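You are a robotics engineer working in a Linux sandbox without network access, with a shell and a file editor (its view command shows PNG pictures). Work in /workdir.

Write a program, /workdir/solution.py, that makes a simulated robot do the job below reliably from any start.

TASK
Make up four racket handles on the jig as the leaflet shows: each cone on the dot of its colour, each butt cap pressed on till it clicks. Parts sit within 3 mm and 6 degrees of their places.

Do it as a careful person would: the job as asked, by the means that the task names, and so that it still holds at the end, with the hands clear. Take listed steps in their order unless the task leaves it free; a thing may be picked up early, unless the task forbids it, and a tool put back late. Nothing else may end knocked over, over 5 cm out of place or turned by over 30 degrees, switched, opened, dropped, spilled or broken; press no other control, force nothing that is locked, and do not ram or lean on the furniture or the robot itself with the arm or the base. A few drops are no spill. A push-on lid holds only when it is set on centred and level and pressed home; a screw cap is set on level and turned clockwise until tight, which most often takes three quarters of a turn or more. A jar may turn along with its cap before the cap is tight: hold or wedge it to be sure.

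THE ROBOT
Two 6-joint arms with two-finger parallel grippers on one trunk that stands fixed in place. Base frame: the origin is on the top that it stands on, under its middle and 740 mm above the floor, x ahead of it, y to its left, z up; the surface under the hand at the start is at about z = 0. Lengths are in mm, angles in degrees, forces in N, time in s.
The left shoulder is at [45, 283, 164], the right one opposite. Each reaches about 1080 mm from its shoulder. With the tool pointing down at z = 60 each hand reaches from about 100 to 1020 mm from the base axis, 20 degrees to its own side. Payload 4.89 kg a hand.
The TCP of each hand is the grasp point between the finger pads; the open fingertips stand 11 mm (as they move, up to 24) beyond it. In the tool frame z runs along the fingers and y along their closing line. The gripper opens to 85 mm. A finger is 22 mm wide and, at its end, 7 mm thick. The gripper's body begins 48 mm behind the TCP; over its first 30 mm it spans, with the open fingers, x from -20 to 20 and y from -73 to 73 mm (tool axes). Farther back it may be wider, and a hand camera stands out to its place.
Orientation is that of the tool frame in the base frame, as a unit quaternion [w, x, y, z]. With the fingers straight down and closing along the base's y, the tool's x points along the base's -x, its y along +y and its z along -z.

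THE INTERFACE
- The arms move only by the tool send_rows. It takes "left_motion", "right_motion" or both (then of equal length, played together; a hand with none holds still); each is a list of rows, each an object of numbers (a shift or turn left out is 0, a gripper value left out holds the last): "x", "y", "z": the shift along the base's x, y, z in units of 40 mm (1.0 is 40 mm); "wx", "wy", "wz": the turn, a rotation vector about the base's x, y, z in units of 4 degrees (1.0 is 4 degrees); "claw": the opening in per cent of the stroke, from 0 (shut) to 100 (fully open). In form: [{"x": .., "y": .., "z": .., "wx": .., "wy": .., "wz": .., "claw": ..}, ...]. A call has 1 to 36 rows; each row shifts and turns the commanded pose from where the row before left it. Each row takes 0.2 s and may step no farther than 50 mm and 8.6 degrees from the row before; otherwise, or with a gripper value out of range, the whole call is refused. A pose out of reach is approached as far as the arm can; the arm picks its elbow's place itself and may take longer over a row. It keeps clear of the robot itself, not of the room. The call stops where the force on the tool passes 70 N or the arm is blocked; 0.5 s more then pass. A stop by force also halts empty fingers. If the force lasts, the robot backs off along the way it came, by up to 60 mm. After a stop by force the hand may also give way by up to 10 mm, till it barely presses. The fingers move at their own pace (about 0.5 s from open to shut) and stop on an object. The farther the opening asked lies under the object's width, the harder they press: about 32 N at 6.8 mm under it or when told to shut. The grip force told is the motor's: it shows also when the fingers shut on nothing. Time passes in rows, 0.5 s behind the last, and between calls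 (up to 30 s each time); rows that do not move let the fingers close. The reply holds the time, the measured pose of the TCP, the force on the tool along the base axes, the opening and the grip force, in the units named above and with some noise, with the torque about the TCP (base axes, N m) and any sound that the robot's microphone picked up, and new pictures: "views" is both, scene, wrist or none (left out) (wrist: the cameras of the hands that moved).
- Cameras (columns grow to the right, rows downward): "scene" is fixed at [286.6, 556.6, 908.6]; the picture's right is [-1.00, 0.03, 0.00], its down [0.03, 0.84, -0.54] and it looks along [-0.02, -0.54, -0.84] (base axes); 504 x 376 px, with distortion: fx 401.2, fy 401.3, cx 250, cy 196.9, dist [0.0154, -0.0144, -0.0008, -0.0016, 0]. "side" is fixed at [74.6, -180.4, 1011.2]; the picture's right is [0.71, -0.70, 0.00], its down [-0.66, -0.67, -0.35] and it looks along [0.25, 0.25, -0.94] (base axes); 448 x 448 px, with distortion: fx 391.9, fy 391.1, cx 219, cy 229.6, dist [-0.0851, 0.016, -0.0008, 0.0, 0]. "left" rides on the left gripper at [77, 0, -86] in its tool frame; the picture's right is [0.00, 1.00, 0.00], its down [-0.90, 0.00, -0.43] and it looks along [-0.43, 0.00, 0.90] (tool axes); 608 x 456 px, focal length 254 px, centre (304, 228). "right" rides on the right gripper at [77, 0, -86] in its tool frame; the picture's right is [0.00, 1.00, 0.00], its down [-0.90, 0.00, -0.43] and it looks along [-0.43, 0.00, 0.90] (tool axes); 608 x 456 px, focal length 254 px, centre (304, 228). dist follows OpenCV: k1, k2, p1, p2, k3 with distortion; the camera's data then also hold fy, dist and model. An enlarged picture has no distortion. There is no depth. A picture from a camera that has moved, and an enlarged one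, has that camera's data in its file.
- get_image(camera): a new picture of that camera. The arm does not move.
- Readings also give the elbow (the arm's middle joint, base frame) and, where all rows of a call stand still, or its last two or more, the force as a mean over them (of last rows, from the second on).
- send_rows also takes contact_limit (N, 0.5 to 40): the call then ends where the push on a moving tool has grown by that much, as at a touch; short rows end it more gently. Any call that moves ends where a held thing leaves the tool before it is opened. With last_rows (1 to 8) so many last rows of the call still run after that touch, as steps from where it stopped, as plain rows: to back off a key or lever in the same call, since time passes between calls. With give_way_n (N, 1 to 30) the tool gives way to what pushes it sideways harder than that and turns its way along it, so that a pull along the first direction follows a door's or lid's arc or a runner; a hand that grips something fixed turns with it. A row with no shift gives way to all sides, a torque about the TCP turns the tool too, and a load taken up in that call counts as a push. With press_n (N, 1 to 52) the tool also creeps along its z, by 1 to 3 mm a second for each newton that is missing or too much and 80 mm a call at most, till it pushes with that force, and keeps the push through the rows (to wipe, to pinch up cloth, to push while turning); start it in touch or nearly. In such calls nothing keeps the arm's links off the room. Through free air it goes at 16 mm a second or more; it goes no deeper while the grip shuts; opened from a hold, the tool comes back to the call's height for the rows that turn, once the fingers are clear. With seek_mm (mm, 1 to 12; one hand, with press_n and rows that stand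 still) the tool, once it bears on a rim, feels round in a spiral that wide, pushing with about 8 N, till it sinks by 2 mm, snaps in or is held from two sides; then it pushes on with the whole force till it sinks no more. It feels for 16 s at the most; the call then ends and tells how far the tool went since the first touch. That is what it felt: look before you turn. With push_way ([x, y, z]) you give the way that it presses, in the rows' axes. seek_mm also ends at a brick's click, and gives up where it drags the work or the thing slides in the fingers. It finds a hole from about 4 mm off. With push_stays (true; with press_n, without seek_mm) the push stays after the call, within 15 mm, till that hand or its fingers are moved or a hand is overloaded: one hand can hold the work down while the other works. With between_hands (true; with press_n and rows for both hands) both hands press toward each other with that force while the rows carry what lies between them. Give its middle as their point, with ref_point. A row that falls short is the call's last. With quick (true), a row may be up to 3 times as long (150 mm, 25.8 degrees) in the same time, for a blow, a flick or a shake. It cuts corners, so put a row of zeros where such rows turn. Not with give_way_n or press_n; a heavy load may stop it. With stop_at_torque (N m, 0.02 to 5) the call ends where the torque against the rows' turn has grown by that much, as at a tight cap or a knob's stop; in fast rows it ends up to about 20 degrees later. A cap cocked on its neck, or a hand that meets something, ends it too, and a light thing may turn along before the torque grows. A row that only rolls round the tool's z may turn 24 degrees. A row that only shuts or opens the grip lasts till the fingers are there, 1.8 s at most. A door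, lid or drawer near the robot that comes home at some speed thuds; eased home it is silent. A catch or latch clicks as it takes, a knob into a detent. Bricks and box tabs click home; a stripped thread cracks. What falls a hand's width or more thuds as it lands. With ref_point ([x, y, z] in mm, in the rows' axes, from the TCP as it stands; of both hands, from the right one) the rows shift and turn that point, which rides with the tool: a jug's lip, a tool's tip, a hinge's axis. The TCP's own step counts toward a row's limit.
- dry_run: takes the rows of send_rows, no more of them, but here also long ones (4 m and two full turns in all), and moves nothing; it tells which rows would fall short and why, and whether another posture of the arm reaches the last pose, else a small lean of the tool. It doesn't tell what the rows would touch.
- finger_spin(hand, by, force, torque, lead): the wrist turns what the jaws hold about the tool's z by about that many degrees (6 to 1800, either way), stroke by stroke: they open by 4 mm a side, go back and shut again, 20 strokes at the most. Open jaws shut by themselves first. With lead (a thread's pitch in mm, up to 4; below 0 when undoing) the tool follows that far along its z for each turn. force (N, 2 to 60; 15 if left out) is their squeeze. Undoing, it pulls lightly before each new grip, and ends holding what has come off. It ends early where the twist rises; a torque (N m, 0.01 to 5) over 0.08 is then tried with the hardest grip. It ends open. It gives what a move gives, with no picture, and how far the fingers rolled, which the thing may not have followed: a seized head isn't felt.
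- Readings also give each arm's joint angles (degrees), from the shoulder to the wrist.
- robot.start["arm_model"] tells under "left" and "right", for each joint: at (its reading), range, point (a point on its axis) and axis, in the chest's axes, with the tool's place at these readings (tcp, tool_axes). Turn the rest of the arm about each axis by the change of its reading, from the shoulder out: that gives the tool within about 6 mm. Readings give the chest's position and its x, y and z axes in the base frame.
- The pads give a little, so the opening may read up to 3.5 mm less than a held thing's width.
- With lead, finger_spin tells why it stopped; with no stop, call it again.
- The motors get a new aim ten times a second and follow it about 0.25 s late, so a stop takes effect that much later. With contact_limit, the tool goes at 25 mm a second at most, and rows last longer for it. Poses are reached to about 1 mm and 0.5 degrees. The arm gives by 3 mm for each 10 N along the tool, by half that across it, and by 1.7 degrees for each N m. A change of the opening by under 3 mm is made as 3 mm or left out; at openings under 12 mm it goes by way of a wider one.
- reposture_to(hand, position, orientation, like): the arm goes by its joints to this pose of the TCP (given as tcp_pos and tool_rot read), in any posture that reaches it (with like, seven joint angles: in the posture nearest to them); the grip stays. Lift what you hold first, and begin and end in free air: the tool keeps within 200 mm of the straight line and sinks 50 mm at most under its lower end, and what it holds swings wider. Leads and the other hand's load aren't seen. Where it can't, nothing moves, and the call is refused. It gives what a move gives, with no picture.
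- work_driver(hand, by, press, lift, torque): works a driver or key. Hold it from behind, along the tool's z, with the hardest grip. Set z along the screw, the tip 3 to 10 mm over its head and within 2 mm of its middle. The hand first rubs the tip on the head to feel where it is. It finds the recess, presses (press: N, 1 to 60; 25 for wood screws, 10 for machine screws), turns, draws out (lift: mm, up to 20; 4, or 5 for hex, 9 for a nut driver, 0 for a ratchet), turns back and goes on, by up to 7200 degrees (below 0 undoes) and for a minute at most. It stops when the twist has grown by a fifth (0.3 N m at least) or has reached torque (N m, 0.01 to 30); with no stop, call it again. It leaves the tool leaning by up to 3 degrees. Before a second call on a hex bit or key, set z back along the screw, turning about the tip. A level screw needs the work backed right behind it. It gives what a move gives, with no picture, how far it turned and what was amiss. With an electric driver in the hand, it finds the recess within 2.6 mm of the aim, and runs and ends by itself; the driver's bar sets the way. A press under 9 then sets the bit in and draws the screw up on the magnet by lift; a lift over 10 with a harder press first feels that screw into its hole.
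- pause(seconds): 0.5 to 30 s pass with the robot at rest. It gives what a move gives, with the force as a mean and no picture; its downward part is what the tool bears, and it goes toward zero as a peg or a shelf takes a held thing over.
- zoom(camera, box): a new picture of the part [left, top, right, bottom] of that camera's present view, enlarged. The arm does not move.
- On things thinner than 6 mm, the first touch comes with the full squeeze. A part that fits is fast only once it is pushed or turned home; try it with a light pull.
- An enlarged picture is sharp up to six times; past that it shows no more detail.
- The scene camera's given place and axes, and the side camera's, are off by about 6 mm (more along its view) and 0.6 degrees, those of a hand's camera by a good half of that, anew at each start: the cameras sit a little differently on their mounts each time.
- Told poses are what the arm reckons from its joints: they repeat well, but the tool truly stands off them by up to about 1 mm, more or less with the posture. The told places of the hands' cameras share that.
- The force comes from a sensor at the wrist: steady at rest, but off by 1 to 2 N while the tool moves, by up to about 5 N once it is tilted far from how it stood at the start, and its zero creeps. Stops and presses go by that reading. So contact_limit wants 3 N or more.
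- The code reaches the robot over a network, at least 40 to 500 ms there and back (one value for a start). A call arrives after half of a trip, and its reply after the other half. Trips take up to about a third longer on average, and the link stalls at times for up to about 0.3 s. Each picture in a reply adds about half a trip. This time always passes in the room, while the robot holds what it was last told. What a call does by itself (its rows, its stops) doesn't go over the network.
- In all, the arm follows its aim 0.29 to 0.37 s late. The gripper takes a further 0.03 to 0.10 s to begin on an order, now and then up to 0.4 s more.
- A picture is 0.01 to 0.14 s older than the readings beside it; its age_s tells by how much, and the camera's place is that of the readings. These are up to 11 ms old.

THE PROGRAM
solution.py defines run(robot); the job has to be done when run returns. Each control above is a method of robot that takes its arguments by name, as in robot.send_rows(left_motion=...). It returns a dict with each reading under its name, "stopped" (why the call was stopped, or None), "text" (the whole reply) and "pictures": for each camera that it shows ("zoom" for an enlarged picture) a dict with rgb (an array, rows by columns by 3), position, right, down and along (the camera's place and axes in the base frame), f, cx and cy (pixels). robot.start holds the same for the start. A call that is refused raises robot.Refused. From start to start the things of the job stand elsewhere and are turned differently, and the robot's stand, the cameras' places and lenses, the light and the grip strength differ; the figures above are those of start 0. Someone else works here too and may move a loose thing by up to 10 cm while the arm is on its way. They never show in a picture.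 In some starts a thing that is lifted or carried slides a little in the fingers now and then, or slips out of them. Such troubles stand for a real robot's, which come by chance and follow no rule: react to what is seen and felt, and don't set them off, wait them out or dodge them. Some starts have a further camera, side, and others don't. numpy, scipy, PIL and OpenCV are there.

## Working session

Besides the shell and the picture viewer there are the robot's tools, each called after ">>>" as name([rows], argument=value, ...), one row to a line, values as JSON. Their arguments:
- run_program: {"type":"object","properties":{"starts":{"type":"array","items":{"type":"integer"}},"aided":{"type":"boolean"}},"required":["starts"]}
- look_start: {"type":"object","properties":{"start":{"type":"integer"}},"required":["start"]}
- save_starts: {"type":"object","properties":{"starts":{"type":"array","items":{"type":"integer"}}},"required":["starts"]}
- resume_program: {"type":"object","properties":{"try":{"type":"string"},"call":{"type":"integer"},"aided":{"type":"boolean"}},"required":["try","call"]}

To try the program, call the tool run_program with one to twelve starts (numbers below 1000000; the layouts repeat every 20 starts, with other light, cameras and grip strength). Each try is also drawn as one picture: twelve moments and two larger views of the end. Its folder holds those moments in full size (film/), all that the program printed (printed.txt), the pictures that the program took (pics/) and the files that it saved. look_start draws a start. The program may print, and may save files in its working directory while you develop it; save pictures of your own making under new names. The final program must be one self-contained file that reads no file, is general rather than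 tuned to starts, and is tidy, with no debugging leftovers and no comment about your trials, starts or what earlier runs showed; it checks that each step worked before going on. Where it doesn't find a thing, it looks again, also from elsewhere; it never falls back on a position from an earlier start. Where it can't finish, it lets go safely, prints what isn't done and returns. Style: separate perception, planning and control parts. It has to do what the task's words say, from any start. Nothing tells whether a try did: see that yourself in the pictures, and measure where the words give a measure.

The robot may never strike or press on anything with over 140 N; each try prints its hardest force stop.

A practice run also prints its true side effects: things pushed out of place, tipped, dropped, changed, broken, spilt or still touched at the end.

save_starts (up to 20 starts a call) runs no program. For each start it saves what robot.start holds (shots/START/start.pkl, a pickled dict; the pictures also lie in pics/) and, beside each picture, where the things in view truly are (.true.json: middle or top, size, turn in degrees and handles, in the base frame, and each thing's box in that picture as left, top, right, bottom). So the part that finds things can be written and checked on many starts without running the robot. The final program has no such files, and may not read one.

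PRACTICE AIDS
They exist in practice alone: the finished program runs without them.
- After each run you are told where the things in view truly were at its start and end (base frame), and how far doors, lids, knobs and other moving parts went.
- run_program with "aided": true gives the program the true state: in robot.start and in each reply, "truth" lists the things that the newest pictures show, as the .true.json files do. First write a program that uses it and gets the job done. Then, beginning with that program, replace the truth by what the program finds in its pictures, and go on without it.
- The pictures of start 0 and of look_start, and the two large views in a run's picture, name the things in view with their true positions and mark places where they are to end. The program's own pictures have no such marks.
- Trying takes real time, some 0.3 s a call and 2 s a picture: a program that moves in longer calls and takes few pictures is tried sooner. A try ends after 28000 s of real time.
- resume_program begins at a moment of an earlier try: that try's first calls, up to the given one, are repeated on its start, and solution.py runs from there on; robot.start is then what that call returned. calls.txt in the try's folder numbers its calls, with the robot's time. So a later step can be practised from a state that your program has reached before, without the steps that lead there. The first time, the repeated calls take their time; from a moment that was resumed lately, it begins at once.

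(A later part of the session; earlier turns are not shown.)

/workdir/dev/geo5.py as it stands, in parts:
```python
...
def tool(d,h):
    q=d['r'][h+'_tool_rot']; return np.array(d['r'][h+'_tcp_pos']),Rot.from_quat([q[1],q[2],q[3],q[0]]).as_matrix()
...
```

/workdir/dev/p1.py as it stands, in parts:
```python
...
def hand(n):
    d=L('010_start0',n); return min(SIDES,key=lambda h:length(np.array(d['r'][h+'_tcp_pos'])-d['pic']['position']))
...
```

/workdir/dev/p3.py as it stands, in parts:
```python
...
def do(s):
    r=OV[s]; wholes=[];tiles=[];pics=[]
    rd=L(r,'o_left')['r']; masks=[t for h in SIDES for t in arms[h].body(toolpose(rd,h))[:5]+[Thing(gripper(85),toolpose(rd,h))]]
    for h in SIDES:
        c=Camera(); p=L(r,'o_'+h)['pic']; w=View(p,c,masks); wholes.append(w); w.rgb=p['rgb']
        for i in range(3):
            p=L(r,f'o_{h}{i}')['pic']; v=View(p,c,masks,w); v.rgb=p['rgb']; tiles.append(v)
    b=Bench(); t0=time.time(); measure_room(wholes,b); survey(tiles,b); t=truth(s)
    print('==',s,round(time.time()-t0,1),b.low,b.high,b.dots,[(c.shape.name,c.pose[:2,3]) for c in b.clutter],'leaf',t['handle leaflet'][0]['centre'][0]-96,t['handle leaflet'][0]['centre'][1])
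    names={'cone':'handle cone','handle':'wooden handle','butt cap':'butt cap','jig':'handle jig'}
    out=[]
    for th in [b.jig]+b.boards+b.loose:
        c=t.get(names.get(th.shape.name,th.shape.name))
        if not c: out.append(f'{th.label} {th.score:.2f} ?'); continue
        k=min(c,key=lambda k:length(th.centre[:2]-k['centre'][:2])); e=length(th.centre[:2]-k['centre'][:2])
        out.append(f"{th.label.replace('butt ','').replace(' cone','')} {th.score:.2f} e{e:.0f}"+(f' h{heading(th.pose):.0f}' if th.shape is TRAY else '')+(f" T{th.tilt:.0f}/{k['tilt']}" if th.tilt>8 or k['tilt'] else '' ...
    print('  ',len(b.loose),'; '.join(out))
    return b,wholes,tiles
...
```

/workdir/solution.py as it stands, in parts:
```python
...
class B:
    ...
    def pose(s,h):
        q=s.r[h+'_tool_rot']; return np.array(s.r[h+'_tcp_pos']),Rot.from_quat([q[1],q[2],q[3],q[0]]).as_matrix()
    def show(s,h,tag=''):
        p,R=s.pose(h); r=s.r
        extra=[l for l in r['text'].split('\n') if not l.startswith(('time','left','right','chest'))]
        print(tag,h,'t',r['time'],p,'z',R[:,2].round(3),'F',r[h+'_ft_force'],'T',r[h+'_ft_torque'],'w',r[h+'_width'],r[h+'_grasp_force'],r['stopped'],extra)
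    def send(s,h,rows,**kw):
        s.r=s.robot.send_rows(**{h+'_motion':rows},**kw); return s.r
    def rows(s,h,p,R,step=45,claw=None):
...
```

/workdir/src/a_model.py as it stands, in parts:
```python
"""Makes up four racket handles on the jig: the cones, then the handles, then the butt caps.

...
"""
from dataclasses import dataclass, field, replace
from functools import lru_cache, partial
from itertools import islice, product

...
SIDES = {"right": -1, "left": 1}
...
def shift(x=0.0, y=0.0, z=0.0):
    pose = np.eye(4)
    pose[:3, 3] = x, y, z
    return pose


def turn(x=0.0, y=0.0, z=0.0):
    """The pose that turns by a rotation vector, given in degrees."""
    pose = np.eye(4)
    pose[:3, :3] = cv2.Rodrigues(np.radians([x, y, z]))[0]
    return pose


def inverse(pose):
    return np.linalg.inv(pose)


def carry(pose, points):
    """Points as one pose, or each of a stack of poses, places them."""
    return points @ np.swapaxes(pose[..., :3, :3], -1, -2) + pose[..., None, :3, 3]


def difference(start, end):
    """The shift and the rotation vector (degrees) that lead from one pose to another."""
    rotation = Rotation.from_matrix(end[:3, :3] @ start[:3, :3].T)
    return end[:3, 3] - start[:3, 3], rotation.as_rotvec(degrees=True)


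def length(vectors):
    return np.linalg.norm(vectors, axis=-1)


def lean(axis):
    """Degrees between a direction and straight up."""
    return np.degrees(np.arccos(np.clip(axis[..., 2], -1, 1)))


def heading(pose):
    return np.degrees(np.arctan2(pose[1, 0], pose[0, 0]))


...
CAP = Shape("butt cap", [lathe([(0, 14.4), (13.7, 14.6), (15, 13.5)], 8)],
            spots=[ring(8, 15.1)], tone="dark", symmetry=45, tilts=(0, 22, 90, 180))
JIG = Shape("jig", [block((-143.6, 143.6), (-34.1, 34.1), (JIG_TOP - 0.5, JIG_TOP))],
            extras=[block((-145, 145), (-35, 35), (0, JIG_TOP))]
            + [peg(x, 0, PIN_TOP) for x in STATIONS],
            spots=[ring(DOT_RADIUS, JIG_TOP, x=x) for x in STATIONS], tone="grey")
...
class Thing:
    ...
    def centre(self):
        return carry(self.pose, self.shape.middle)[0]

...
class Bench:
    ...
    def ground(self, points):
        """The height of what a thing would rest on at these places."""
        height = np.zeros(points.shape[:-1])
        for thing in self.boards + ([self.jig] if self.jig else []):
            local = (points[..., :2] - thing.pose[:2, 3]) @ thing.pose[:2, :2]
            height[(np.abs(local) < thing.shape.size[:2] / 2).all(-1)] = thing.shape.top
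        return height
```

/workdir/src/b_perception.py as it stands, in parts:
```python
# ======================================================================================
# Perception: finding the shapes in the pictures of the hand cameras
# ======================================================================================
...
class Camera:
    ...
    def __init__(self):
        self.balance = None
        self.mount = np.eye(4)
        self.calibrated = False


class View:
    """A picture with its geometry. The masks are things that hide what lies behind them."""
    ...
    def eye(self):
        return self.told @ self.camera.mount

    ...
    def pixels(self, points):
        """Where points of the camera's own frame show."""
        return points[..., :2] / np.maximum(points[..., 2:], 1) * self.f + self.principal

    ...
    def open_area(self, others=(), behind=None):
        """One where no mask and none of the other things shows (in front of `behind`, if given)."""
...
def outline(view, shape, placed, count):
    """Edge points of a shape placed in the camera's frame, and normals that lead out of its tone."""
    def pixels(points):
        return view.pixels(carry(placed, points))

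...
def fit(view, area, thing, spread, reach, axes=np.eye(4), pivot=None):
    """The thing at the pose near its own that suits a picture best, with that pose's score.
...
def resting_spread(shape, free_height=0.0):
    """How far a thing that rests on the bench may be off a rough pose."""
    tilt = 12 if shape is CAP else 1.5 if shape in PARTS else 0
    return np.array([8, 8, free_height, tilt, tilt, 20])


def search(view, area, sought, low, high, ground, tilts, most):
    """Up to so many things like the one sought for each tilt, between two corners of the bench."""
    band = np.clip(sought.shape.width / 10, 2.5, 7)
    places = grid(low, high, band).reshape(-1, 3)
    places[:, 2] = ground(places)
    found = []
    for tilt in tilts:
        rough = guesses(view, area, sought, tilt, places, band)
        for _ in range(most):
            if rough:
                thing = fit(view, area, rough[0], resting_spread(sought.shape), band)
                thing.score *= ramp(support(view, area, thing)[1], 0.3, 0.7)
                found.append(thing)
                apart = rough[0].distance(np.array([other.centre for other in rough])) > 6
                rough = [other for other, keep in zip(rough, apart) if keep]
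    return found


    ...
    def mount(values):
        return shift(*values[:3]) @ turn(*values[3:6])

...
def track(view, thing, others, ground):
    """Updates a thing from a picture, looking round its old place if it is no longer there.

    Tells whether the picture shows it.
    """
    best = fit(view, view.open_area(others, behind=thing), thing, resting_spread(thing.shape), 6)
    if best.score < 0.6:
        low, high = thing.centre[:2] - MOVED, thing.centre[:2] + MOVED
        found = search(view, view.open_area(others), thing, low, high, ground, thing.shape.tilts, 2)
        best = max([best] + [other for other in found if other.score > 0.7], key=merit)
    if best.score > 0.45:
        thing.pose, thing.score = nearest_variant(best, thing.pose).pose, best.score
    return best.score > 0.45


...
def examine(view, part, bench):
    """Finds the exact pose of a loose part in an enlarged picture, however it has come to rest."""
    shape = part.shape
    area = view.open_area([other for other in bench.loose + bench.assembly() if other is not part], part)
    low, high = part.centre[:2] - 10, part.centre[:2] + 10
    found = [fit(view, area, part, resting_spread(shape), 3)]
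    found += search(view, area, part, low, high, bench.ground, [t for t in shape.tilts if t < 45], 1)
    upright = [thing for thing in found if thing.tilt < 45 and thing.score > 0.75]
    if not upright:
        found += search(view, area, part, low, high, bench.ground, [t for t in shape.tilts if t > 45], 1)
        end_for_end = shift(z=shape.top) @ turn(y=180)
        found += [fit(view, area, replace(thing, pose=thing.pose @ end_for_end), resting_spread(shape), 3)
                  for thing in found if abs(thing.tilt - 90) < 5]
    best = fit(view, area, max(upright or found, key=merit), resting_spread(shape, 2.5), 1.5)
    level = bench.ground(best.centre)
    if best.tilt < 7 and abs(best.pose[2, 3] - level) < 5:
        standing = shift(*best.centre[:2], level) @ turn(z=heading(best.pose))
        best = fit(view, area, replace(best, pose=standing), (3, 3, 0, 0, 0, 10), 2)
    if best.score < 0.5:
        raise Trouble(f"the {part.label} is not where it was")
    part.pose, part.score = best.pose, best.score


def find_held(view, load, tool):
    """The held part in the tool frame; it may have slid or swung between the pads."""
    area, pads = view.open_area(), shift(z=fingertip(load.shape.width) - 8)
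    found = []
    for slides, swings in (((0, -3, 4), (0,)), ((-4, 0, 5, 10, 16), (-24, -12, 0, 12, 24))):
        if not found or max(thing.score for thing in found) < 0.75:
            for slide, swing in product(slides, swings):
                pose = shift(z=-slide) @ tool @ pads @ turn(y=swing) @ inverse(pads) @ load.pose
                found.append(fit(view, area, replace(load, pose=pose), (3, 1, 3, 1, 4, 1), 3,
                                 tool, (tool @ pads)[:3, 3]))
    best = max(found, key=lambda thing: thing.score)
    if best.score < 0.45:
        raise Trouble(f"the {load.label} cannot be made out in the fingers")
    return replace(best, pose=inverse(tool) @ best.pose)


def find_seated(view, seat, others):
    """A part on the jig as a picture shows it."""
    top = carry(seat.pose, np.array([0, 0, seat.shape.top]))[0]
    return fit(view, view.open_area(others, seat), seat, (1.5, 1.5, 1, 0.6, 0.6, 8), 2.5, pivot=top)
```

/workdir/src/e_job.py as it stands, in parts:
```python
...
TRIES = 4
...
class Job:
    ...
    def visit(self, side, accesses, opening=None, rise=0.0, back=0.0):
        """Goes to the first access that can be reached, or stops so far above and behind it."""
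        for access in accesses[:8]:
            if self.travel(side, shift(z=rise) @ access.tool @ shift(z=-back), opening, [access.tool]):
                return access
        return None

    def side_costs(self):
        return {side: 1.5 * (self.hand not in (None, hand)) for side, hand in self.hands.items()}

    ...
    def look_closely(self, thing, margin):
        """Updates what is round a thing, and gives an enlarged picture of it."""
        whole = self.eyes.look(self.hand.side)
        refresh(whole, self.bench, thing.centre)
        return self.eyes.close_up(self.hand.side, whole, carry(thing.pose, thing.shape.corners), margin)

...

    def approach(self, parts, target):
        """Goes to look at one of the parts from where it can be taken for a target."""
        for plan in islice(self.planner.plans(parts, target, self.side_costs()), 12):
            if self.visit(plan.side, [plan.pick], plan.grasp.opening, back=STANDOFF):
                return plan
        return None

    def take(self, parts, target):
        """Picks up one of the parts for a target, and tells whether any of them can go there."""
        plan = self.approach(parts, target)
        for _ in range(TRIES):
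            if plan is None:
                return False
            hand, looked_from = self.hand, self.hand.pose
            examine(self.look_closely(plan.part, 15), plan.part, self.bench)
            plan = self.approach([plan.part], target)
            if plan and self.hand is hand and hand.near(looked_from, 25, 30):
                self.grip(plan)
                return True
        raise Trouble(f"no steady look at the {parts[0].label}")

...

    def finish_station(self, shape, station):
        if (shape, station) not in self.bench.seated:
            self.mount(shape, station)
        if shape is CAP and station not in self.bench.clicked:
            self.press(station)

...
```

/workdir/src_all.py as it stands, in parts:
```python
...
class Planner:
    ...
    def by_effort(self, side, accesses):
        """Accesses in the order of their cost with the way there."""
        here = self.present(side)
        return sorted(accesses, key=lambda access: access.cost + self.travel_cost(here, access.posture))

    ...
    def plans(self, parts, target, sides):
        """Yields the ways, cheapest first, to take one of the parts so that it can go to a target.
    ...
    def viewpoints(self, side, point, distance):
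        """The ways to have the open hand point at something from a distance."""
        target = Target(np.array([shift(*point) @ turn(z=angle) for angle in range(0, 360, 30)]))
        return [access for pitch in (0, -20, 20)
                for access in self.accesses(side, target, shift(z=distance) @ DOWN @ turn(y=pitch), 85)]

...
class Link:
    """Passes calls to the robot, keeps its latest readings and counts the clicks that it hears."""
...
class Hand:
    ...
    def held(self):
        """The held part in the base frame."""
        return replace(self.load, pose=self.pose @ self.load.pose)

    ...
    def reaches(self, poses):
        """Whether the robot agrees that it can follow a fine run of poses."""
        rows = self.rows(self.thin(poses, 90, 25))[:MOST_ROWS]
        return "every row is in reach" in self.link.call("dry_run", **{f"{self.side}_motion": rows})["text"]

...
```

View /workdir/v/a.png

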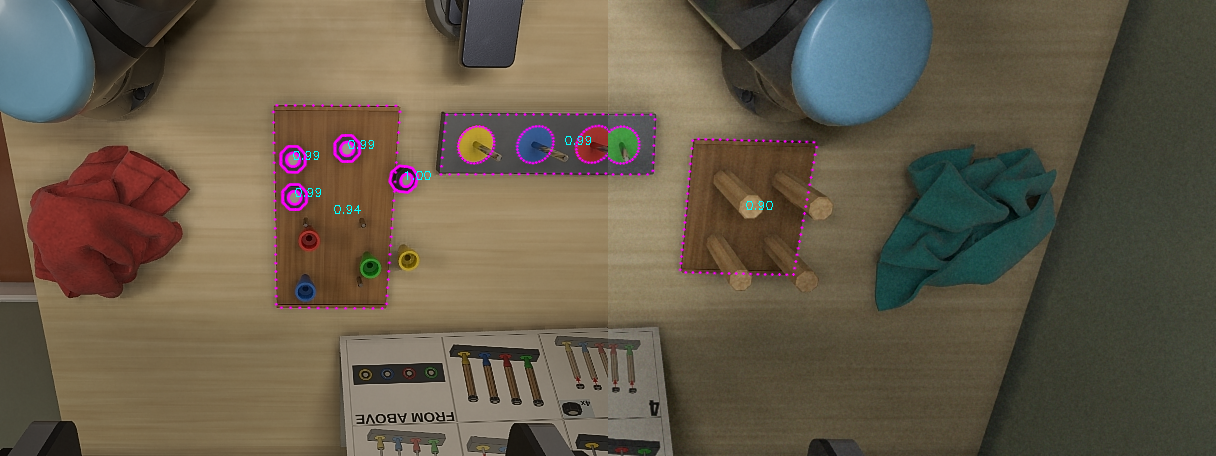

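```bash
cd /workdir && python - <<'E'
p='src/b_perception.py'; s=open(p).read()
s=s.replace('''def search(view, area, sought''','''def settle(view, thing, ground, least_tilt):
    """The thing moved along the line of sight onto the ground; a slight tilt is taken for none."""
    pose, foot = thing.pose, thing.centre
    if thing.tilt < least_tilt:
        pose = shift(*thing.centre) @ turn(z=heading(pose)) @ shift(*-thing.shape.middle)
    corners = carry(pose, thing.shape.corners)
    if least_tilt <= thing.tilt <= 180 - least_tilt:
        foot = corners[corners[:, 2].argmin()]
    sight = thing.centre - view.eye[:3, 3]
    return replace(thing, pose=shift(*sight * (ground(foot) - corners[:, 2].min()) / sight[2]) @ pose)


def search(view, area, sought''')
s=s.replace('''                found.append(thing)
                apart =''','''                found.append(settle(view, thing, ground, 12) if thing.shape is CAP else thing)
                apart =''')
s=s.replace('''    level = bench.ground(best.centre)
    if best.tilt < 7 and abs(best.pose[2, 3] - level) < 5:
        standing = shift(*best.centre[:2], level) @ turn(z=heading(best.pose))
        best = fit(view, area, replace(best, pose=standing), (3, 3, 0, 0, 0, 10), 2)
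''','''    settled = settle(view, best, bench.ground, 7)
    if length(settled.centre - best.centre) < 5:
        best = fit(view, area, settled, resting_spread(shape, 1) if settled.tilt else (3, 3, 0, 0, 0, 10), 2)
''')
s=s.replace('''    best = fit(view, view.open_area(others, behind=thing), thing, resting_spread(thing.shape), 6)
''','''    best = fit(view, view.open_area(others, behind=thing), thing, resting_spread(thing.shape), 6)
    if thing.shape is CAP:
        best = settle(view, best, ground, 12)
''')
open(p,'w').write(s)
p='src/e_job.py'; s=open(p).read()
s=s.replace('''        for plan in islice(self.planner.plans(parts, target, self.side_costs()), 12):
            if self.visit(plan.side, [plan.pick], plan.grasp.opening, back=STANDOFF):
                return plan
        return None
''','''        failures = Counter()
        for plan in self.planner.plans(parts, target, self.side_costs()):
            if failures[plan.side, plan.part] < 3:
                if self.visit(plan.side, [plan.pick], plan.grasp.opening, back=STANDOFF):
                    return plan
                failures[plan.side, plan.part] += 1
        return None

    def inspect(self, part):
        """Has a close look at a part, with whichever hand can; tells whether one could."""
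        for side in sorted(SIDES, key=self.side_costs().get):
            if self.visit(side, self.planner.by_effort(side, self.planner.viewpoints(side, part.centre, 190)), 85):
                examine(self.look_closely(part, 15), part, self.bench)
                return True
        return False
''')
s=s.replace('''        plan = self.approach(parts, target)
        for _ in range(TRIES):
            if plan is None:''','''        plan = self.approach(parts, target)
        if plan is None and self.inspect(parts[0]):
            plan = self.approach(parts, target)
        for _ in range(TRIES):
            if plan is None:''')
open(p,'w').write(s)
p='src/a_model.py'; s=open(p).read()
s=s.replace("from dataclasses import","from collections import Counter\nfrom dataclasses import").replace("import islice, product","import product")
open(p,'w').write(s)
E
cat > dev/tail.py <<'E'


# ---- development only ----
import pickle as _pk, time as _tm, traceback as _tb
np.set_printoptions(precision=1, suppress=True, linewidth=200)
_S = dict(n=0, truth=[], t0=_tm.time(), rec=[], save=True, rgb=None)
_NAMES = {'cone': 'handle cone', 'handle': 'wooden handle', 'butt cap': 'butt cap', 'jig': 'handle jig'}
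def _log(*a):
    with open('log.txt', 'a') as f: print(f"[{_S['n']:3d} {_tm.time() - _S['t0']:4.0f}s]", *a, file=f)
def _err(th, pose=None):
    c = [k for k in _S['truth'] if k['name'] == _NAMES.get(th.shape.name, th.shape.name)]
    if pose is not None: th = replace(th, pose=pose)
    if not c: return ''
    k = min(c, key=lambda k: length(th.centre[:2] - k['centre'][:2]) + abs(th.centre[2] - k['centre'][2]) * .3)
    return f" ERR {th.centre - k['centre']} yaw {(heading(th.pose) - k['yaw'] + 22.5) % 45 - 22.5:.1f} tilt {k['tilt']}"
def _d(th, pose=None):
    t = th if pose is None else replace(th, pose=pose)
    return f"{th.label} {t.centre} h{heading(t.pose):.1f} t{t.tilt:.1f} s{th.score:.2f}" + _err(t)
def _draw(view, things, name):
    if not _S['save']: return
    im = np.ascontiguousarray(view.rgb[..., ::-1]).copy()
    for t in things:
        pl = inverse(view.eye) @ t.pose
        for u in view.pixels(carry(pl, outline(view, t.shape, pl, 60)[0])) - .5:
            if np.abs(u).max() < 1e4: cv2.circle(im, tuple((u * 16).round().astype(int)), 14, (255, 0, 255), -1, cv2.LINE_AA, 4)
    cv2.imwrite(f"o{_S['n']:03d}_{name}.jpg", im)
_vi = View.__init__
def _vinit(self, picture, *a, **k):
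    _vi(self, picture, *a, **k); self.rgb = picture['rgb']
View.__init__ = _vinit
_call = Link.call
def _c(self, control, **a):
    r = _call(self, control, **a); _S['n'] += 1
    if r.get('truth'): _S['truth'] = r['truth']['things'] if isinstance(r['truth'], dict) else r['truth']
    if _S['save']:
        rr = dict(r); rr['pictures'] = {k: {**p, 'rgb': cv2.imencode('.png', p['rgb'])[1]} for k, p in (r.get('pictures') or {}).items()}
        with open('rec.pkl', 'ab') as f: _pk.dump((control, a, rr), f)
    heard = [l for l in r['text'].splitlines() if not l.startswith(('time', 'left', 'right', 'chest', 'stopped', 'truth'))]
    if control == 'send_rows':
        h = 'left' if 'left_motion' in a else 'right'; o = {k: v for k, v in a.items() if 'motion' not in k}
        if r['stopped'] or heard or 'press_n' in o:
            _log('    ', h, o, r[h + '_tcp_pos'], 'F', r[h + '_ft_force'], 'w', r[h + '_width'], (r['stopped'] or '')[:70], [x[:150] for x in heard])
    if control == 'dry_run' and 'every row is in reach' not in r['text']: _log('  DRY', r['text'][:400])
    return r
Link.call = _c
def _wrap(name, after):
    f = globals()[name]
    def g(*a, **k):
        try: r = f(*a, **k)
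        except Trouble as e:
            _log('  ', name, 'TROUBLE', e)
            if isinstance(a[0], View): _draw(a[0], [], name + '_bad')
            raise
        after(r, *a, **k); return r
    globals()[name] = g
def _a_survey(r, views, b):
    _log('survey', r, b.low, b.high, b.dots, [(c.shape.name, c.pose[:2, 3]) for c in b.clutter])
    for t in [b.jig] + b.boards + b.loose if b.jig else []: _log('     ', _d(t))
    if b.jig: _draw(views[1], [b.jig] + b.boards + b.loose, 'survey')
_wrap('survey', _a_survey)
_wrap('calibrate', lambda r, c, v, j: _log('calibrate', len(v), np.round(c.mount[:3, 3], 2).tolist(), np.round(difference(np.eye(4), c.mount)[1], 2).tolist()))
_wrap('examine', lambda r, v, p, b: (_log('  examine', _d(p)), _draw(v, [p], 'examine')))
_wrap('find_held', lambda r, v, l, t: (_log('  held', _d(r, t @ r.pose), 'moved', *difference(l.pose @ shift(z=l.shape.top), r.pose @ shift(z=l.shape.top))), _draw(v, [replace(r, pose=t @ r.pose)], 'held')))
_wrap('find_seated', lambda r, v, s, o: (_log('  seated', _d(r), 'off', r.centre - s.centre), _draw(v, [r], 'seated')))
_tr = track
def track(view, thing, *a):
    c = thing.centre; r = _tr(view, thing, *a)
    if not r or length(thing.centre - c) > 4 or thing.shape is JIG and length(thing.centre - c) > .7: _log('    track', r, _d(thing), 'moved', thing.centre - c)
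    return r
def _wm(cls, name, before=None, after=None):
    f = getattr(cls, name)
    def g(self, *a, **k):
        if before: before(self, *a, **k)
        r = f(self, *a, **k)
        if after: after(self, r, *a, **k)
        return r
    setattr(cls, name, g)
_wm(Job, 'finish_station', lambda j, s, k: _log('==', s.name, k))
_wm(Job, 'approach', None, lambda j, p, *a: _log('  plan', p and f'{p.side} c{p.cost:.1f} g{p.grasp.cost} open{p.grasp.opening} lean{lean(-p.pick.tool[:3, 2]):.0f} pick{p.pick.cost:.1f} {p.pick.tool[:3, 3]}'))
_wm(Job, 'lower', lambda j, seek: _log('  lower from', j.hand.held.pose[:3, 3], f't{j.hand.held.tilt:.1f}'), lambda j, r, seek: _log('  lower', r, j.hand.held.pose[:3, 3], 'F', j.link.readings[j.hand.side + '_ft_force']))
_wm(Planner, 'route', None, lambda p, r, side, g, *a: r is None and _log('  NOROUTE', side, g[:3, 3]))
_pr = print
def print(*a, **k):
    if 'file' not in k: _log('PRINT', *a)
    _pr(*a, **k)
_run = run
def run(robot):
    if _S['save']:
        with open('rec.pkl', 'wb') as f: _pk.dump(('start', {}, {k: v for k, v in robot.start.items() if k != 'pictures'}), f)
    try: _run(robot)
    except Exception:
        _log(_tb.format_exc()); raise
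E
cat > build.sh <<'E'
#!/bin/sh
cd /workdir; cat src/*.py > solution.py
[ "$1" = final ] || cat dev/tail.py >> solution.py
python -c "import ast;ast.parse(open('solution.py').read())" && wc -l solution.py
E
chmod +x build.sh; ./build.sh; python -c "
import runpy; runpy.run_path('solution.py')"; python dev/p5.py 4 12 2>&1 | grep -v "cone\|handle" | cut -c1-130; python -m pyflakes solution.py 2>&1 | head
```

```text
1801 solution.py
== 4 8.7 [ -60. -552.] [642.1 792. ] ['yellow', 'blue', 'red', 'green'] [('leaflet', array([420.,  78.])), ('heap', array([276., 6
  cal right ['87/20 2legs/540/0.1s', '-145/0 1legs/452/0.1s', '-55/0 1legs/148/0.0s', '35/0 1legs/148/0.0s', '125/0 1legs/148/0.0s
  cal left ['14/0 1legs/448/0.1s', '-136/0 1legs/316/0.0s', '-46/0 1legs/148/0.0s', '44/0 1legs/148/0.0s', '134/0 1legs/148/0.0s']
   butt cap    0 left  c4.0 g0 lean 0/0 pc2.2/0.6 0.6s 1legs/748/0.1s 1legs/228/0.1s [('right', np.float64(1.0)), ('left', np.floa
   butt cap    1 left  c3.5 g0 lean 0/0 pc2.1/0.6 0.2s 1legs/292/0.1s 1legs/396/0.1s [('right', np.float64(0.9)), ('left', np.floa
   butt cap    2 left  c3.7 g0 lean 0/0 pc2.1/0.6 0.1s 1legs/388/0.1s 1legs/512/0.2s [('right', np.float64(0.9)), ('left', np.floa
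   butt cap    3 right c8.2 g0 lean 7/15 pc4.0/1.4 4.2s 2legs/660/0.1s 3legs/428/0.6s [('right', np.float64(0.9)), ('left', np.flo
== 12 8.9 [ -60. -648.] [690. 702.] ['green', 'red', 'blue', 'yellow'] [('leaflet', array([474., -36.])), ('heap', array([327., 58
  cal right ['12/20 1legs/548/0.1s', '-142/0 1legs/344/0.1s', '-52/0 1legs/148/0.0s', '38/0 1legs/148/0.0s', '128/0 1legs/148/0.0s
  cal left ['-13/0 1legs/468/0.1s', '-133/0 1legs/284/0.0s', '-43/0 1legs/148/0.0s', '47/0 1legs/148/0.0s', '137/0 1legs/148/0.0s'
   butt cap    0 left  c5.4 g0 lean 0/0 pc2.1/0.6 0.9s 1legs/492/0.6s 1legs/520/0.1s [('right', np.float64(0.9)), ('left', np.floa
   butt cap    1 left  c5.7 g0 lean 13/15 pc3.5/1.4 1.9s 1legs/376/0.1s 1legs/304/0.1s [('right', np.float64(0.9)), ('left', np.fl
   butt cap    2 left  c6.3 g0 lean 4/15 pc3.6/1.4 2.3s 1legs/592/0.1s 1legs/684/0.2s [('right', np.float64(0.9)), ('left', np.flo
   butt cap    3 left  c7.9 g1.2 lean 15/15 pc4.2/1.4 3.4s 1legs/496/0.1s 1legs/524/0.1s [('right', np.float64(0.9)), ('left', np.
python3.13: No module named pyflakes
```

>>> run_program(starts=[0], aided=true)

```text
start 0: the program ran to its end; ended at 1117 s after 578 calls; force stops 0; side effects: none; picture: runs/012_start0/film.png
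truly, at the start (base frame, mm): handle jig middle [260.0, 75.0, 61.0], turned -90.0 degrees; handle cone middle [416.0, -161.0, 33.0], turned 6.0 degrees; wooden handle middle [290.0, 381.0, 83.0], turned 90.0 degrees; handle cone middle [308.0, -238.0, 33.0], turned 64.0 degrees; wooden handle middle [290.0, 309.0, 83.0], turned 90.0 degrees; handle cone middle [337.0, -106.0, 25.0], turned -144.0 degrees; wooden handle middle [370.0, 381.0, 83.0], turned 90.0 degrees; handle cone middle [336.0, -162.0, 33.0], turned 124.0 degrees; wooden handle middle [370.0, 309.0, 83.0], turned 90.0 degrees; butt cap middle [246.0, -143.0, 16.0], turned -72.0 degrees; butt cap middle [244.0, -264.0, 16.0], turned -162.0 degrees; butt cap middle [414.0, -211.0, 16.0], turned -2.0 degrees; butt cap middle [402.0, -261.0, 16.0], turned 74.0 degrees; handle leaflet middle [607.0, 71.0, 133.0], turned -89.0 degrees; cone board middle [351.0, -200.0, 17.0], turned -91.0 degrees; red t-shirt middle [367.0, -494.0, 32.0], its own corners (two of the hem, then the upper outer ends) [[446.0, -490.0, 1.0], [374.0, -498.0, 1.0], [318.0, -396.0, 1.0], [422.0, -571.0, 1.0]], the middle of its top edge [283.0, -472.0, 5.0], 21% lying open
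truly, at the end (base frame, mm): handle jig middle [260.0, 75.0, 61.0], turned -90.0 degrees; handle cone middle [260.0, 180.0, 51.0], turned 85.0 degrees; wooden handle middle [260.0, 40.0, 139.0], turned 90.0 degrees; handle cone middle [260.0, 110.0, 51.0], turned 99.0 degrees; wooden handle middle [260.0, -30.0, 139.0], turned 89.0 degrees; handle cone middle [260.0, 40.0, 51.0], turned -119.0 degrees; wooden handle middle [260.0, 180.0, 139.0], turned 44.0 degrees; handle cone middle [260.0, -29.0, 51.0], turned 107.0 degrees; wooden handle middle [260.0, 110.0, 139.0], turned 91.0 degrees; butt cap middle [246.0, -143.0, 16.0], turned -72.0 degrees; butt cap middle [260.0, 180.0, 211.0], turned 180.0 degrees; butt cap middle [260.0, 110.0, 211.0], turned 1.0 degrees; butt cap middle [260.0, -30.0, 211.0], turned 89.0 degrees
Trouble: the left arm did not get there: it fell short
Trouble: the fingers have missed the butt cap
Trouble: the left arm did not get there: it fell short
Trouble: the left arm did not get there: it fell short
Trouble: the right arm did not get there: it fell short
Trouble: the right arm did not get there: it fell short
Trouble: the left arm did not get there: it fell short
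Trouble: the left arm did not get there: it fell short
Trouble: the left arm did not get there: it fell short
Trouble: the left arm did not get there: it fell short
Trouble: the right arm did not get there: it fell short
Trouble: the right arm did not get there: it fell short
Trouble: the left arm did not get there: it fell short
Trouble: the left arm did not get there: it fell short
Trouble: the left arm did not get there: it fell short
Trouble: the left arm did not get there: it fell short
Not done: station 2 has no butt cap; the cap of station 1 has not clicked; the cap of station 4 has not clicked; the cap of station 3 has not clicked
```

```bash
cd /workdir && cut -c1-190 runs/012_start0/log.txt | head -150
```

```text
[ 14   34s] survey True [ -60. -594.] [864. 756.] ['yellow', 'blue', 'red', 'green'] [('leaflet', array([510.,  84.])), ('heap', array([381., 639.])), ('heap', array([ 366.6, -487.8]))]
[ 14   34s]       jig [256.3  78.   25.7] h89.8 t0.0 s0.97 ERR [ -3.7   3.  -35.3] yaw -0.2 tilt 0
[ 14   34s]       cone board [ 347.6 -196.     4. ] h-1.5 t0.0 s0.88
[ 14   34s]       handle board [334.8 353.    4. ] h0.4 t0.0 s0.93
[ 14   34s]       yellow cone [ 333.  -159.    32.6] h-0.3 t1.2 s1.00 ERR [-3.   3.  -0.4] yaw 10.7 tilt 0
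[ 14   34s]       blue cone [ 333.6 -102.7   24.6] h1.3 t0.8 s1.00 ERR [-3.4  3.3 -0.4] yaw 10.3 tilt 0
[ 14   34s]       red cone [ 304.8 -234.3   32.6] h1.2 t1.3 s1.00 ERR [-3.2  3.7 -0.4] yaw -17.8 tilt 0
[ 14   34s]       green cone [ 412.5 -158.1   32.6] h3.2 t0.6 s1.00 ERR [-3.5  2.9 -0.4] yaw -2.8 tilt 0
[ 14   34s]       handle [294.5 315.8  83. ] h2.6 t0.2 s0.99 ERR [ 4.5  6.8 -0. ] yaw 2.6 tilt 0
[ 14   34s]       handle [373.7 388.5  83. ] h-1.4 t1.0 s0.98 ERR [ 3.7  7.5 -0. ] yaw -1.4 tilt 0
[ 14   34s]       handle [294.2 387.8  83. ] h31.4 t0.9 s0.97 ERR [ 4.2  6.8 -0. ] yaw -13.6 tilt 0
[ 14   34s]       handle [367.8 312.3  83. ] h39.4 t1.9 s0.95 ERR [-2.2  3.3 -0. ] yaw -5.6 tilt 0
[ 14   34s]       butt cap [ 253.1 -133.1   15.5] h145.3 t0.0 s1.00 ERR [ 7.1  9.9 -0.5] yaw -7.7 tilt 0
[ 14   34s]       butt cap [ 418.7 -197.    18.6] h-175.2 t166.8 s0.95 ERR [ 4.7 14.   2.6] yaw 6.8 tilt 0
[ 14   34s]       butt cap [ 239.7 -260.4   15.5] h15.9 t0.0 s0.82 ERR [-4.3  3.6 -0.5] yaw -2.1 tilt 0
[ 14   34s]       butt cap [ 395.6 -257.1   19. ] h175.2 t165.3 s0.93 ERR [-6.4  3.9  3. ] yaw 11.2 tilt 0
[ 29   66s] calibrate 5 [-3.86, 4.65, -0.94] [0.03, -0.09, 0.01]
[ 46   91s] calibrate 5 [-3.07, -2.96, -6.78] [0.01, -0.29, -0.07]
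[ 56  111s] survey True [ -60. -600.] [744. 750.] ['yellow', 'blue', 'red', 'green'] [('leaflet', array([516.,  75.])), ('heap', array([381., 633.])), ('heap', array([ 367.6, -495.6]))]
[ 56  111s]       jig [260.5  73.2  25.8] h89.8 t0.0 s0.98 ERR [  0.5  -1.8 -35.2] yaw -0.2 tilt 0
[ 56  111s]       cone board [ 351.7 -201.7    4. ] h-1.6 t0.0 s0.91
[ 56  111s]       handle board [330.8 346.8   4. ] h0.3 t0.0 s0.93
[ 56  111s]       yellow cone [ 337.2 -164.4   32.6] h-1.4 t1.3 s1.00 ERR [ 1.2 -2.4 -0.4] yaw 9.6 tilt 0
[ 56  111s]       blue cone [ 340.5 -105.1   24.6] h4.7 t0.2 s1.00 ERR [ 3.5  0.9 -0.4] yaw 13.7 tilt 0
[ 56  111s]       red cone [ 309.  -239.8   32.6] h-0.5 t1.7 s1.00 ERR [ 1.  -1.8 -0.4] yaw -19.5 tilt 0
[ 56  111s]       green cone [ 417.  -163.7   32.6] h-2.3 t0.5 s1.00 ERR [ 1.  -2.7 -0.4] yaw -8.3 tilt 0
[ 56  111s]       handle [292.  308.3  83. ] h-2.2 t1.4 s0.99 ERR [ 2.  -0.7 -0. ] yaw -2.2 tilt 0
[ 56  111s]       handle [370.4 382.9  83. ] h-2.9 t0.8 s0.98 ERR [ 0.4  1.9 -0. ] yaw -2.9 tilt 0
[ 56  111s]       handle [371.2 310.1  83. ] h25.0 t0.9 s0.98 ERR [ 1.2  1.1 -0. ] yaw -20.0 tilt 0
[ 56  111s]       handle [290.7 382.6  83. ] h34.9 t1.1 s0.97 ERR [ 0.7  1.6 -0. ] yaw -10.1 tilt 0
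[ 56  111s]       butt cap [ 248.8 -142.3   15.5] h20.4 t0.0 s1.00 ERR [ 2.8  0.7 -0.5] yaw 2.4 tilt 0
[ 56  111s]       butt cap [ 243.5 -266.4   15.5] h16.3 t0.0 s0.96 ERR [-0.5 -2.4 -0.5] yaw -1.7 tilt 0
[ 56  111s]       butt cap [ 414.1 -213.5   15.5] h39.0 t0.0 s0.95 ERR [ 0.1 -2.5 -0.5] yaw -4.0 tilt 0
[ 56  111s]       butt cap [ 402.1 -263.7   15.5] h29.7 t0.0 s0.93 ERR [ 0.1 -2.7 -0.5] yaw 0.7 tilt 0
[ 56  111s] == cone 0
[ 59  121s]   plan right c2.4 g0 open40 lean1 pick1.0 [ 336.5 -164.2   65.3]
[ 60  122s]     track True butt cap [ 244.6 -143.9   15.5] h17.5 t0.0 s1.00 ERR [-1.4 -0.9 -0.5] yaw -0.5 tilt 0 moved [-4.2 -1.6  0. ]
[ 60  122s]     track True butt cap [ 242.5 -262.7   24. ] h-29.3 t82.4 s0.73 ERR [-1.5  1.3  8. ] yaw -2.3 tilt 0 moved [-1.   3.7  8.5]
[ 61  123s]   examine yellow cone [ 335.3 -163.5   32.6] h1.2 t0.0 s1.00 ERR [-0.7 -1.5 -0.4] yaw 12.2 tilt 0
[ 63  125s]   plan right c1.7 g0 open40 lean0 pick1.2 [ 335.3 -163.5   65.3]
[ 70  142s]     track True jig [259.7  73.7  25.8] h89.8 t0.0 s0.96 ERR [ -0.3  -1.3 -35.2] yaw -0.2 tilt 0 moved [-0.9  0.5  0. ]
[ 71  143s]   held yellow cone [258.6 -31.9 173.9] h-45.0 t0.8 s0.98 ERR [-1.4 -0.9  0.9] yaw -18.0 tilt 0 moved [ 1.  -1.5 -0.1] [ 0.2 -0.8 -0. ]
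[ 74  149s]   lower from [259.1 -31.3 129.1] t0.2
[ 77  164s]      right {'contact_limit': 8} [260.7, -30.6, 84.2] F [-0.3, 0.4, 0.0] w 26.0 stopped in row 7 (right hand): the force on the tool changed by as muc []
[ 78  166s]      right {'contact_limit': 8} [260.7, -30.6, 84.2] F [-0.2, 0.6, 0.0] w 26.0 stopped in row 5 (right hand): the force on the tool changed by as muc []
[ 78  166s]   lower True [259.  -31.   26.9] F [-0.2, 0.6, 0.0]
[ 82  174s]   seated yellow cone [258.9 -30.6  52.5] h88.4 t0.1 s0.60 ERR [-1.1 -0.6  1.5] yaw -18.6 tilt 0 off [-0.3  0.6  1.9]
[ 82  174s] == cone 1
[ 84  176s]   plan right c1.6 g0 open40 lean3 pick1.0 [ 335.1 -107.5   57.3]
[ 86  178s]   examine blue cone [ 336.1 -106.8   24.6] h3.5 t0.0 s0.97 ERR [-0.9 -0.8 -0.4] yaw 12.5 tilt 0
[ 88  180s]   plan right c1.4 g0 open40 lean0 pick0.9 [ 336.1 -106.8   57.3]
[ 98  199s]   held blue cone [258.3  38.8 173.8] h-45.3 t0.5 s0.94 ERR [-0.7 -1.2 -0.2] yaw -16.3 tilt 1 moved [ 1.  -1.3 -0.6] [-0.5 -0.4 -0.1]
[100  203s]   lower from [258.9  38.9 129.4] t0.2
[103  216s]      right {'contact_limit': 8} [260.7, 39.1, 83.1] F [0.2, 0.9, -0.2] w 25.2 stopped in row 10 (right hand): the force on the tool changed by as mu []
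[104  219s]      right {'contact_limit': 8} [260.7, 39.2, 83.1] F [0.2, 0.9, -0.3] w 25.2 stopped in row 6 (right hand): the force on the tool changed by as muc []
[104  219s]   lower True [259.2  39.2  26.4] F [0.2, 0.9, -0.3]
[108  225s]   seated blue cone [258.6  39.3  52.3] h90.1 t0.5 s0.60 ERR [-1.4 -0.7  1.3] yaw -15.9 tilt 0 off [-0.6  0.5  1.7]
[108  225s] == cone 2
[110  228s]   plan right c2.2 g0 open40 lean1 pick0.9 [ 307.2 -238.4   65.3]
[112  230s]   examine red cone [ 307.6 -238.6   32.6] h24.6 t0.0 s0.81 ERR [-0.4 -0.6 -0.4] yaw 5.6 tilt 0
[114  232s]   plan right c1.7 g0 open40 lean0 pick0.9 [ 307.6 -238.6   65.3]
[122  252s]   held red cone [259.2 107.5 174.1] h-45.2 t1.4 s0.87 ERR [-1.8 -0.5  1.1] yaw -9.2 tilt 1 moved [ 0.4 -1.1 -0.7] [ 0.2 -1.2 -0. ]
[127  262s]   lower from [259.  109.3 129.1] t0.2
[130  276s]      right {'contact_limit': 8} [260.3, 110.1, 83.4] F [-0.4, 0.9, 1.2] w 25.6 stopped in row 7 (right hand): the force on the tool changed by as muc []
[131  279s]      right {'contact_limit': 8} [260.3, 110.1, 83.4] F [-0.1, 0.8, 0.8] w 25.6 stopped in row 5 (right hand): the force on the tool changed by as muc []
[131  279s]   lower True [259.  109.6  26.8] F [-0.1, 0.8, 0.8]
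[135  285s]   seated red cone [259.1 109.9  52.7] h91.1 t0.1 s0.58 ERR [-0.9 -0.1  1.7] yaw -7.9 tilt 0 off [-0.2  0.9  2.1]
[135  285s] == cone 3
[137  288s]   plan right c2.0 g0 open40 lean1 pick0.9 [ 415.3 -162.7   65.3]
[139  290s]   examine green cone [ 415.6 -162.1   37.3] h13.8 t6.3 s0.97 ERR [-0.4 -1.1  4.3] yaw 7.8 tilt 0
[141  292s]   plan right c1.8 g0 open40 lean6 pick1.1 [ 412.3 -160.8   69.8]
[151  310s]   held green cone [259.3 177.3 169.2] h44.4 t5.2 s0.95 ERR [-1.7 -1.7  1.2] yaw 7.4 tilt 6 moved [-0.1 -0.6  4.7] [0.5 5.2 0. ]
[152  312s]   lower from [258.9 179.3 129.2] t0.1
[155  326s]      right {'contact_limit': 8} [257.5, 177.9, 89.1] F [-0.1, 1.2, 1.1] w 25.6 stopped in row 7 (right hand): the force on the tool changed by as muc []
[156  330s]      right {'contact_limit': 8} [257.5, 177.9, 89.1] F [-0.1, 0.7, 1.0] w 25.6 stopped in row 6 (right hand): the force on the tool changed by as muc []
[156  330s]   lower True [259.  178.5  27.2] F [-0.1, 0.7, 1.0]
[160  336s]   seated green cone [258.3 177.9  52.1] h89.2 t0.1 s0.62 ERR [-0.7 -2.1  1.1] yaw 3.2 tilt 0 off [-0.9 -1.2  1.5]
[170  353s] survey True [ -60. -600.] [744. 750.] ['yellow', 'blue', 'red', 'green'] [('leaflet', array([516.,  75.])), ('heap', array([366. , 620.1])), ('heap', array([ 367.6, -495.6]))]
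[170  353s]       jig [261.4  76.4  25.8] h90.4 t0.0 s0.85 ERR [  1.4   1.4 -35.2] yaw 0.4 tilt 0
[170  353s]       cone board [ 355.5 -198.1    4. ] h-0.9 t0.0 s0.96
[170  353s]       handle board [330.9 346.8   4. ] h0.3 t0.0 s0.93
[170  353s]       handle [291.  309.3  83. ] h23.9 t0.4 s0.98 ERR [ 1.   0.3 -0. ] yaw -21.1 tilt 0
[170  353s]       handle [370.2 382.8  83. ] h-2.0 t0.6 s0.98 ERR [ 0.2  1.8 -0. ] yaw -2.0 tilt 0
[170  353s]       handle [371.1 310.1  83. ] h26.9 t0.9 s0.98 ERR [ 1.1  1.1 -0. ] yaw -18.1 tilt 0
[170  353s]       handle [290.7 382.5  83. ] h34.2 t1.1 s0.97 ERR [ 0.7  1.5 -0. ] yaw -10.8 tilt 0
[170  353s]       butt cap [ 245.8 -144.2   15.5] h17.4 t0.0 s1.00 ERR [-0.2 -1.2 -0.5] yaw -0.6 tilt 0
[170  353s]       butt cap [ 243.8 -265.8   15.5] h17.4 t0.0 s0.96 ERR [-0.2 -1.8 -0.5] yaw -0.6 tilt 0
[170  353s]       butt cap [ 414.3 -212.9   15.5] h0.9 t0.0 s0.95 ERR [ 0.3 -1.9 -0.5] yaw 2.9 tilt 0
[170  353s]       butt cap [ 401.9 -263.    15.5] h30.4 t0.0 s0.93 ERR [-0.1 -2.  -0.5] yaw 1.4 tilt 0
[170  353s] == handle 0
[172  361s]   plan right c2.1 g0 open39 lean0 pick1.1 [290.5 309.5 148.2]
[174  362s]   examine handle [289.2 307.6  83. ] h44.8 t0.0 s0.99 ERR [-0.8 -1.4 -0. ] yaw -0.2 tilt 0
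[176  364s]   plan right c1.5 g0 open39 lean0 pick1.1 [289.2 307.6 148.2]
[184  379s]     track True jig [259.9  73.7  25.8] h89.6 t0.0 s1.00 ERR [ -0.1  -1.3 -35.2] yaw -0.4 tilt 0 moved [-1.5 -2.7  0. ]
[185  380s]   held handle [261.4 -28.  224.5] h90.0 t0.3 s0.99 ERR [-0.6 -1.  -0.5] yaw 0.0 tilt 0 moved [-1.   0.3 -0.1] [0.  0.1 0.1]
[187  383s]   lower from [259.  -31.3 129. ] t0.3
[190  396s]      right {'contact_limit': 8} [260.1, -32.6, 203.4] F [0.1, 1.8, 0.7] w 24.1 stopped in row 10 (right hand): the force on the tool changed by as mu []
[191  400s]      right {'contact_limit': 8} [260.2, -32.5, 203.4] F [0.0, 1.3, 0.7] w 24.1 stopped in row 6 (right hand): the force on the tool changed by as muc []
[191  400s]   lower True [259.3 -31.5  63.3] F [0.0, 1.3, 0.7]
[195  407s]   seated handle [259.3 -31.6 138.7] h89.4 t0.1 s1.00 ERR [-0.7 -1.6 -0.3] yaw -0.6 tilt 0 off [-0.1 -0.1 -0.3]
[195  407s] == handle 1
[197  410s]   plan right c3.2 g0 open39 lean1 pick1.9 [289.4 379.  148.2]
[199  411s]   examine handle [289.7 379.5  83. ] h44.8 t0.0 s0.88 ERR [-0.3 -1.5 -0. ] yaw -0.2 tilt 0
[201  413s]   plan right c2.5 g0 open39 lean0 pick2.0 [289.7 379.5 148.2]
[210  428s]   held handle [259.3  38.6 222.8] h90.3 t0.5 s1.00 ERR [-0.7 -1.4 -1.2] yaw 0.3 tilt 1 moved [-0.9  0.7  0.7] [-0.1  0.4 -0.1]
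[211  429s]   lower from [258.8  38.6 129.2] t0.0
[214  441s]      right {'contact_limit': 8} [259.5, 38.1, 204.1] F [-0.2, 1.7, 0.9] w 24.1 stopped in row 10 (right hand): the force on the tool changed by as mu []
[215  446s]      right {'contact_limit': 8} [259.6, 38.2, 204.1] F [0.2, 1.4, 0.5] w 24.1 stopped in row 6 (right hand): the force on the tool changed by as muc []
[215  446s]   lower True [258.8  39.1  63.2] F [0.2, 1.4, 0.5]
[219  452s]   seated handle [259.2  38.7 138.8] h89.2 t0.1 s1.00 ERR [-0.8 -1.3 -0.2] yaw -0.8 tilt 0 off [ 0.2 -0.  -0.2]
[219  452s] == handle 2
[221  455s]   plan right c1.9 g0 open39 lean0 pick1.1 [368.9 307.5 148.2]
[223  457s]   examine handle [369.6 307.7  83. ] h44.7 t0.0 s1.00 ERR [-0.4 -1.3 -0. ] yaw -0.3 tilt 0
[225  458s]   plan right c1.4 g0 open39 lean0 pick1.1 [369.6 307.7 148.2]
[233  475s]   held handle [258.7 109.4 223.3] h90.0 t0.4 s1.00 ERR [-0.3 -0.6 -1.7] yaw 0.0 tilt 0 moved [-0.5  0.4  1.1] [-0.3  0.2 -0.2]
[235  478s]   lower from [259.2 108.5 128.9] t0.2
[238  493s]      right {'contact_limit': 8} [259.4, 107.8, 204.2] F [-0.6, 0.3, 0.9] w 24.1 stopped in row 12 (right hand): the force on the tool changed by as mu []
[239  499s]      right {'contact_limit': 8} [259.4, 107.8, 204.2] F [0.1, 0.1, 0.7] w 24.1 stopped in row 6 (right hand): the force on the tool changed by as muc []
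[239  499s]   lower True [259.2 108.4  62.9] F [0.1, 0.1, 0.7]
[243  505s]   seated handle [259.5 108.4 138.7] h89.8 t0.1 s1.00 ERR [-0.5 -1.6 -0.3] yaw -0.2 tilt 0 off [ 0.4 -0.3 -0.3]
[243  505s] == handle 3
[248  513s]   plan left c4.1 g0 open39 lean0 pick1.1 [370.  380.7 148.2]
[250  515s]   examine handle [369.1 380.6  83. ] h0.5 t0.0 s0.82 ERR [-0.9 -0.4 -0. ] yaw 0.5 tilt 0
[252  517s]   plan left c1.5 g0 open39 lean0 pick1.1 [369.1 380.6 148.2]
[259  531s]     track True jig [260.7  75.9  25.8] h90.4 t0.0 s0.99 ERR [  0.7   0.9 -35.2] yaw 0.4 tilt 0 moved [ 1.7  2.2 -0. ]
[260  532s]   held handle [258.7 178.8 222.9] h90.0 t0.4 s1.00 ERR [-0.3  0.8 -1.1] yaw 1.0 tilt 0 moved [0.9 0.7 1.2] [ 0.  -0.4 -0.2]
[262  535s]   lower from [260.1 181.2 128.8] t0.1
[265  553s]      left {'contact_limit': 8} [260.9, 181.8, 204.7] F [0.0, -0.4, 1.1] w 24.1 stopped in row 8 (left hand): the force on the tool changed by as much []
[266  558s]      left {'contact_limit': 8} [261.0, 181.6, 204.7] F [-0.1, -0.3, 1.1] w 24.1 stopped in row 5 (left hand): the force on the tool changed by as much []
[266  558s]   lower True [260.7 180.9  63.3] F [-0.1, -0.3, 1.1]
[270  565s]   seated handle [260.1 180.5 138.5] h89.8 t0.2 s0.98 ERR [ 0.1  0.5 -0.5] yaw -0.2 tilt 0 off [ 0.3 -0.4 -0.5]
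[280  581s] survey True [ -60. -600.] [744. 750.] ['yellow', 'blue', 'red', 'green'] [('leaflet', array([516., 186.])), ('heap', array([381., 633.])), ('heap', array([ 367.6, -495.6]))]
[280  581s]       jig [261.4  76.5  25.8] h90.4 t0.0 s0.77 ERR [  1.4   1.5 -35.2] yaw 0.4 tilt 0
[280  581s]       cone board [ 355.4 -197.8    4. ] h-0.9 t0.0 s0.96
[280  581s]       handle board [329.9 346.3   4. ] h0.3 t0.0 s1.00
[280  581s]       butt cap [ 246.3 -144.1   15.5] h19.0 t0.0 s0.99 ERR [ 0.3 -1.1 -0.5] yaw 1.0 tilt 0
[280  581s]       butt cap [ 244.1 -265.6   15.5] h13.9 t0.0 s0.97 ERR [ 0.1 -1.6 -0.5] yaw -4.1 tilt 0
[280  581s]       butt cap [ 414.7 -212.8   15.5] h0.9 t0.0 s0.94 ERR [ 0.7 -1.8 -0.5] yaw 2.9 tilt 0
[280  581s]       butt cap [ 402.4 -262.9   15.5] h31.4 t0.0 s0.93 ERR [ 0.4 -1.9 -0.5] yaw 2.4 tilt 0
[280  581s] == butt cap 0
[284  593s]   plan left c4.1 g0 open44 lean0 pick2.5 [ 402.4 -262.9   36.8]
[285  594s]     track True cone board [ 348.5 -199.8    4. ] h-1.0 t0.0 s0.91 ERR [ -2.5   0.2 -13. ] yaw 0.0 tilt 0 moved [-6.8 -2.  -0. ]
[286  595s]   examine butt cap [ 401.6 -260.7   15.5] h29.7 t0.0 s1.00 ERR [-0.4  0.3 -0.5] yaw 0.7 tilt 0
[288  596s]   plan left c3.3 g0 open44 lean0 pick2.4 [ 401.6 -260.7   36.8]
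[295  613s]     track True jig [259.8  75.2  25.8] h90.2 t0.0 s1.00 ERR [ -0.2   0.2 -35.2] yaw 0.2 tilt 0 moved [-1.6 -1.3  0. ]
[296  614s]   held butt cap [261.2 -27.5 282.2] h90.5 t1.2 s0.97 ERR [-0.8  0.5 -0.8] yaw 0.5 tilt 0 moved [-0.6  1.   1.9] [ 0.2 -0.9 -0. ]
[296  614s]   seated handle [259.9 -30.5 138.8] h90.1 t0.2 s0.95 ERR [-0.1 -0.5 -0.2] yaw 0.1 tilt 0 off [-0.3 -0.7 -0.2]
[297  617s]   lower from [259.9 -30.  222.2] t0.2
[300  631s]      left {'contact_limit': 8} [261.1, -31.2, 234.2] F [0.6, -0.4, 2.2] w 29.2 stopped in row 11 (left hand): the force on the tool changed by as muc []
[301  637s]      left {'contact_limit': 8} [260.8, -31.2, 234.2] F [0.1, 0.0, 2.2] w 29.2 stopped in row 6 (left hand): the force on the tool changed by as much []
```

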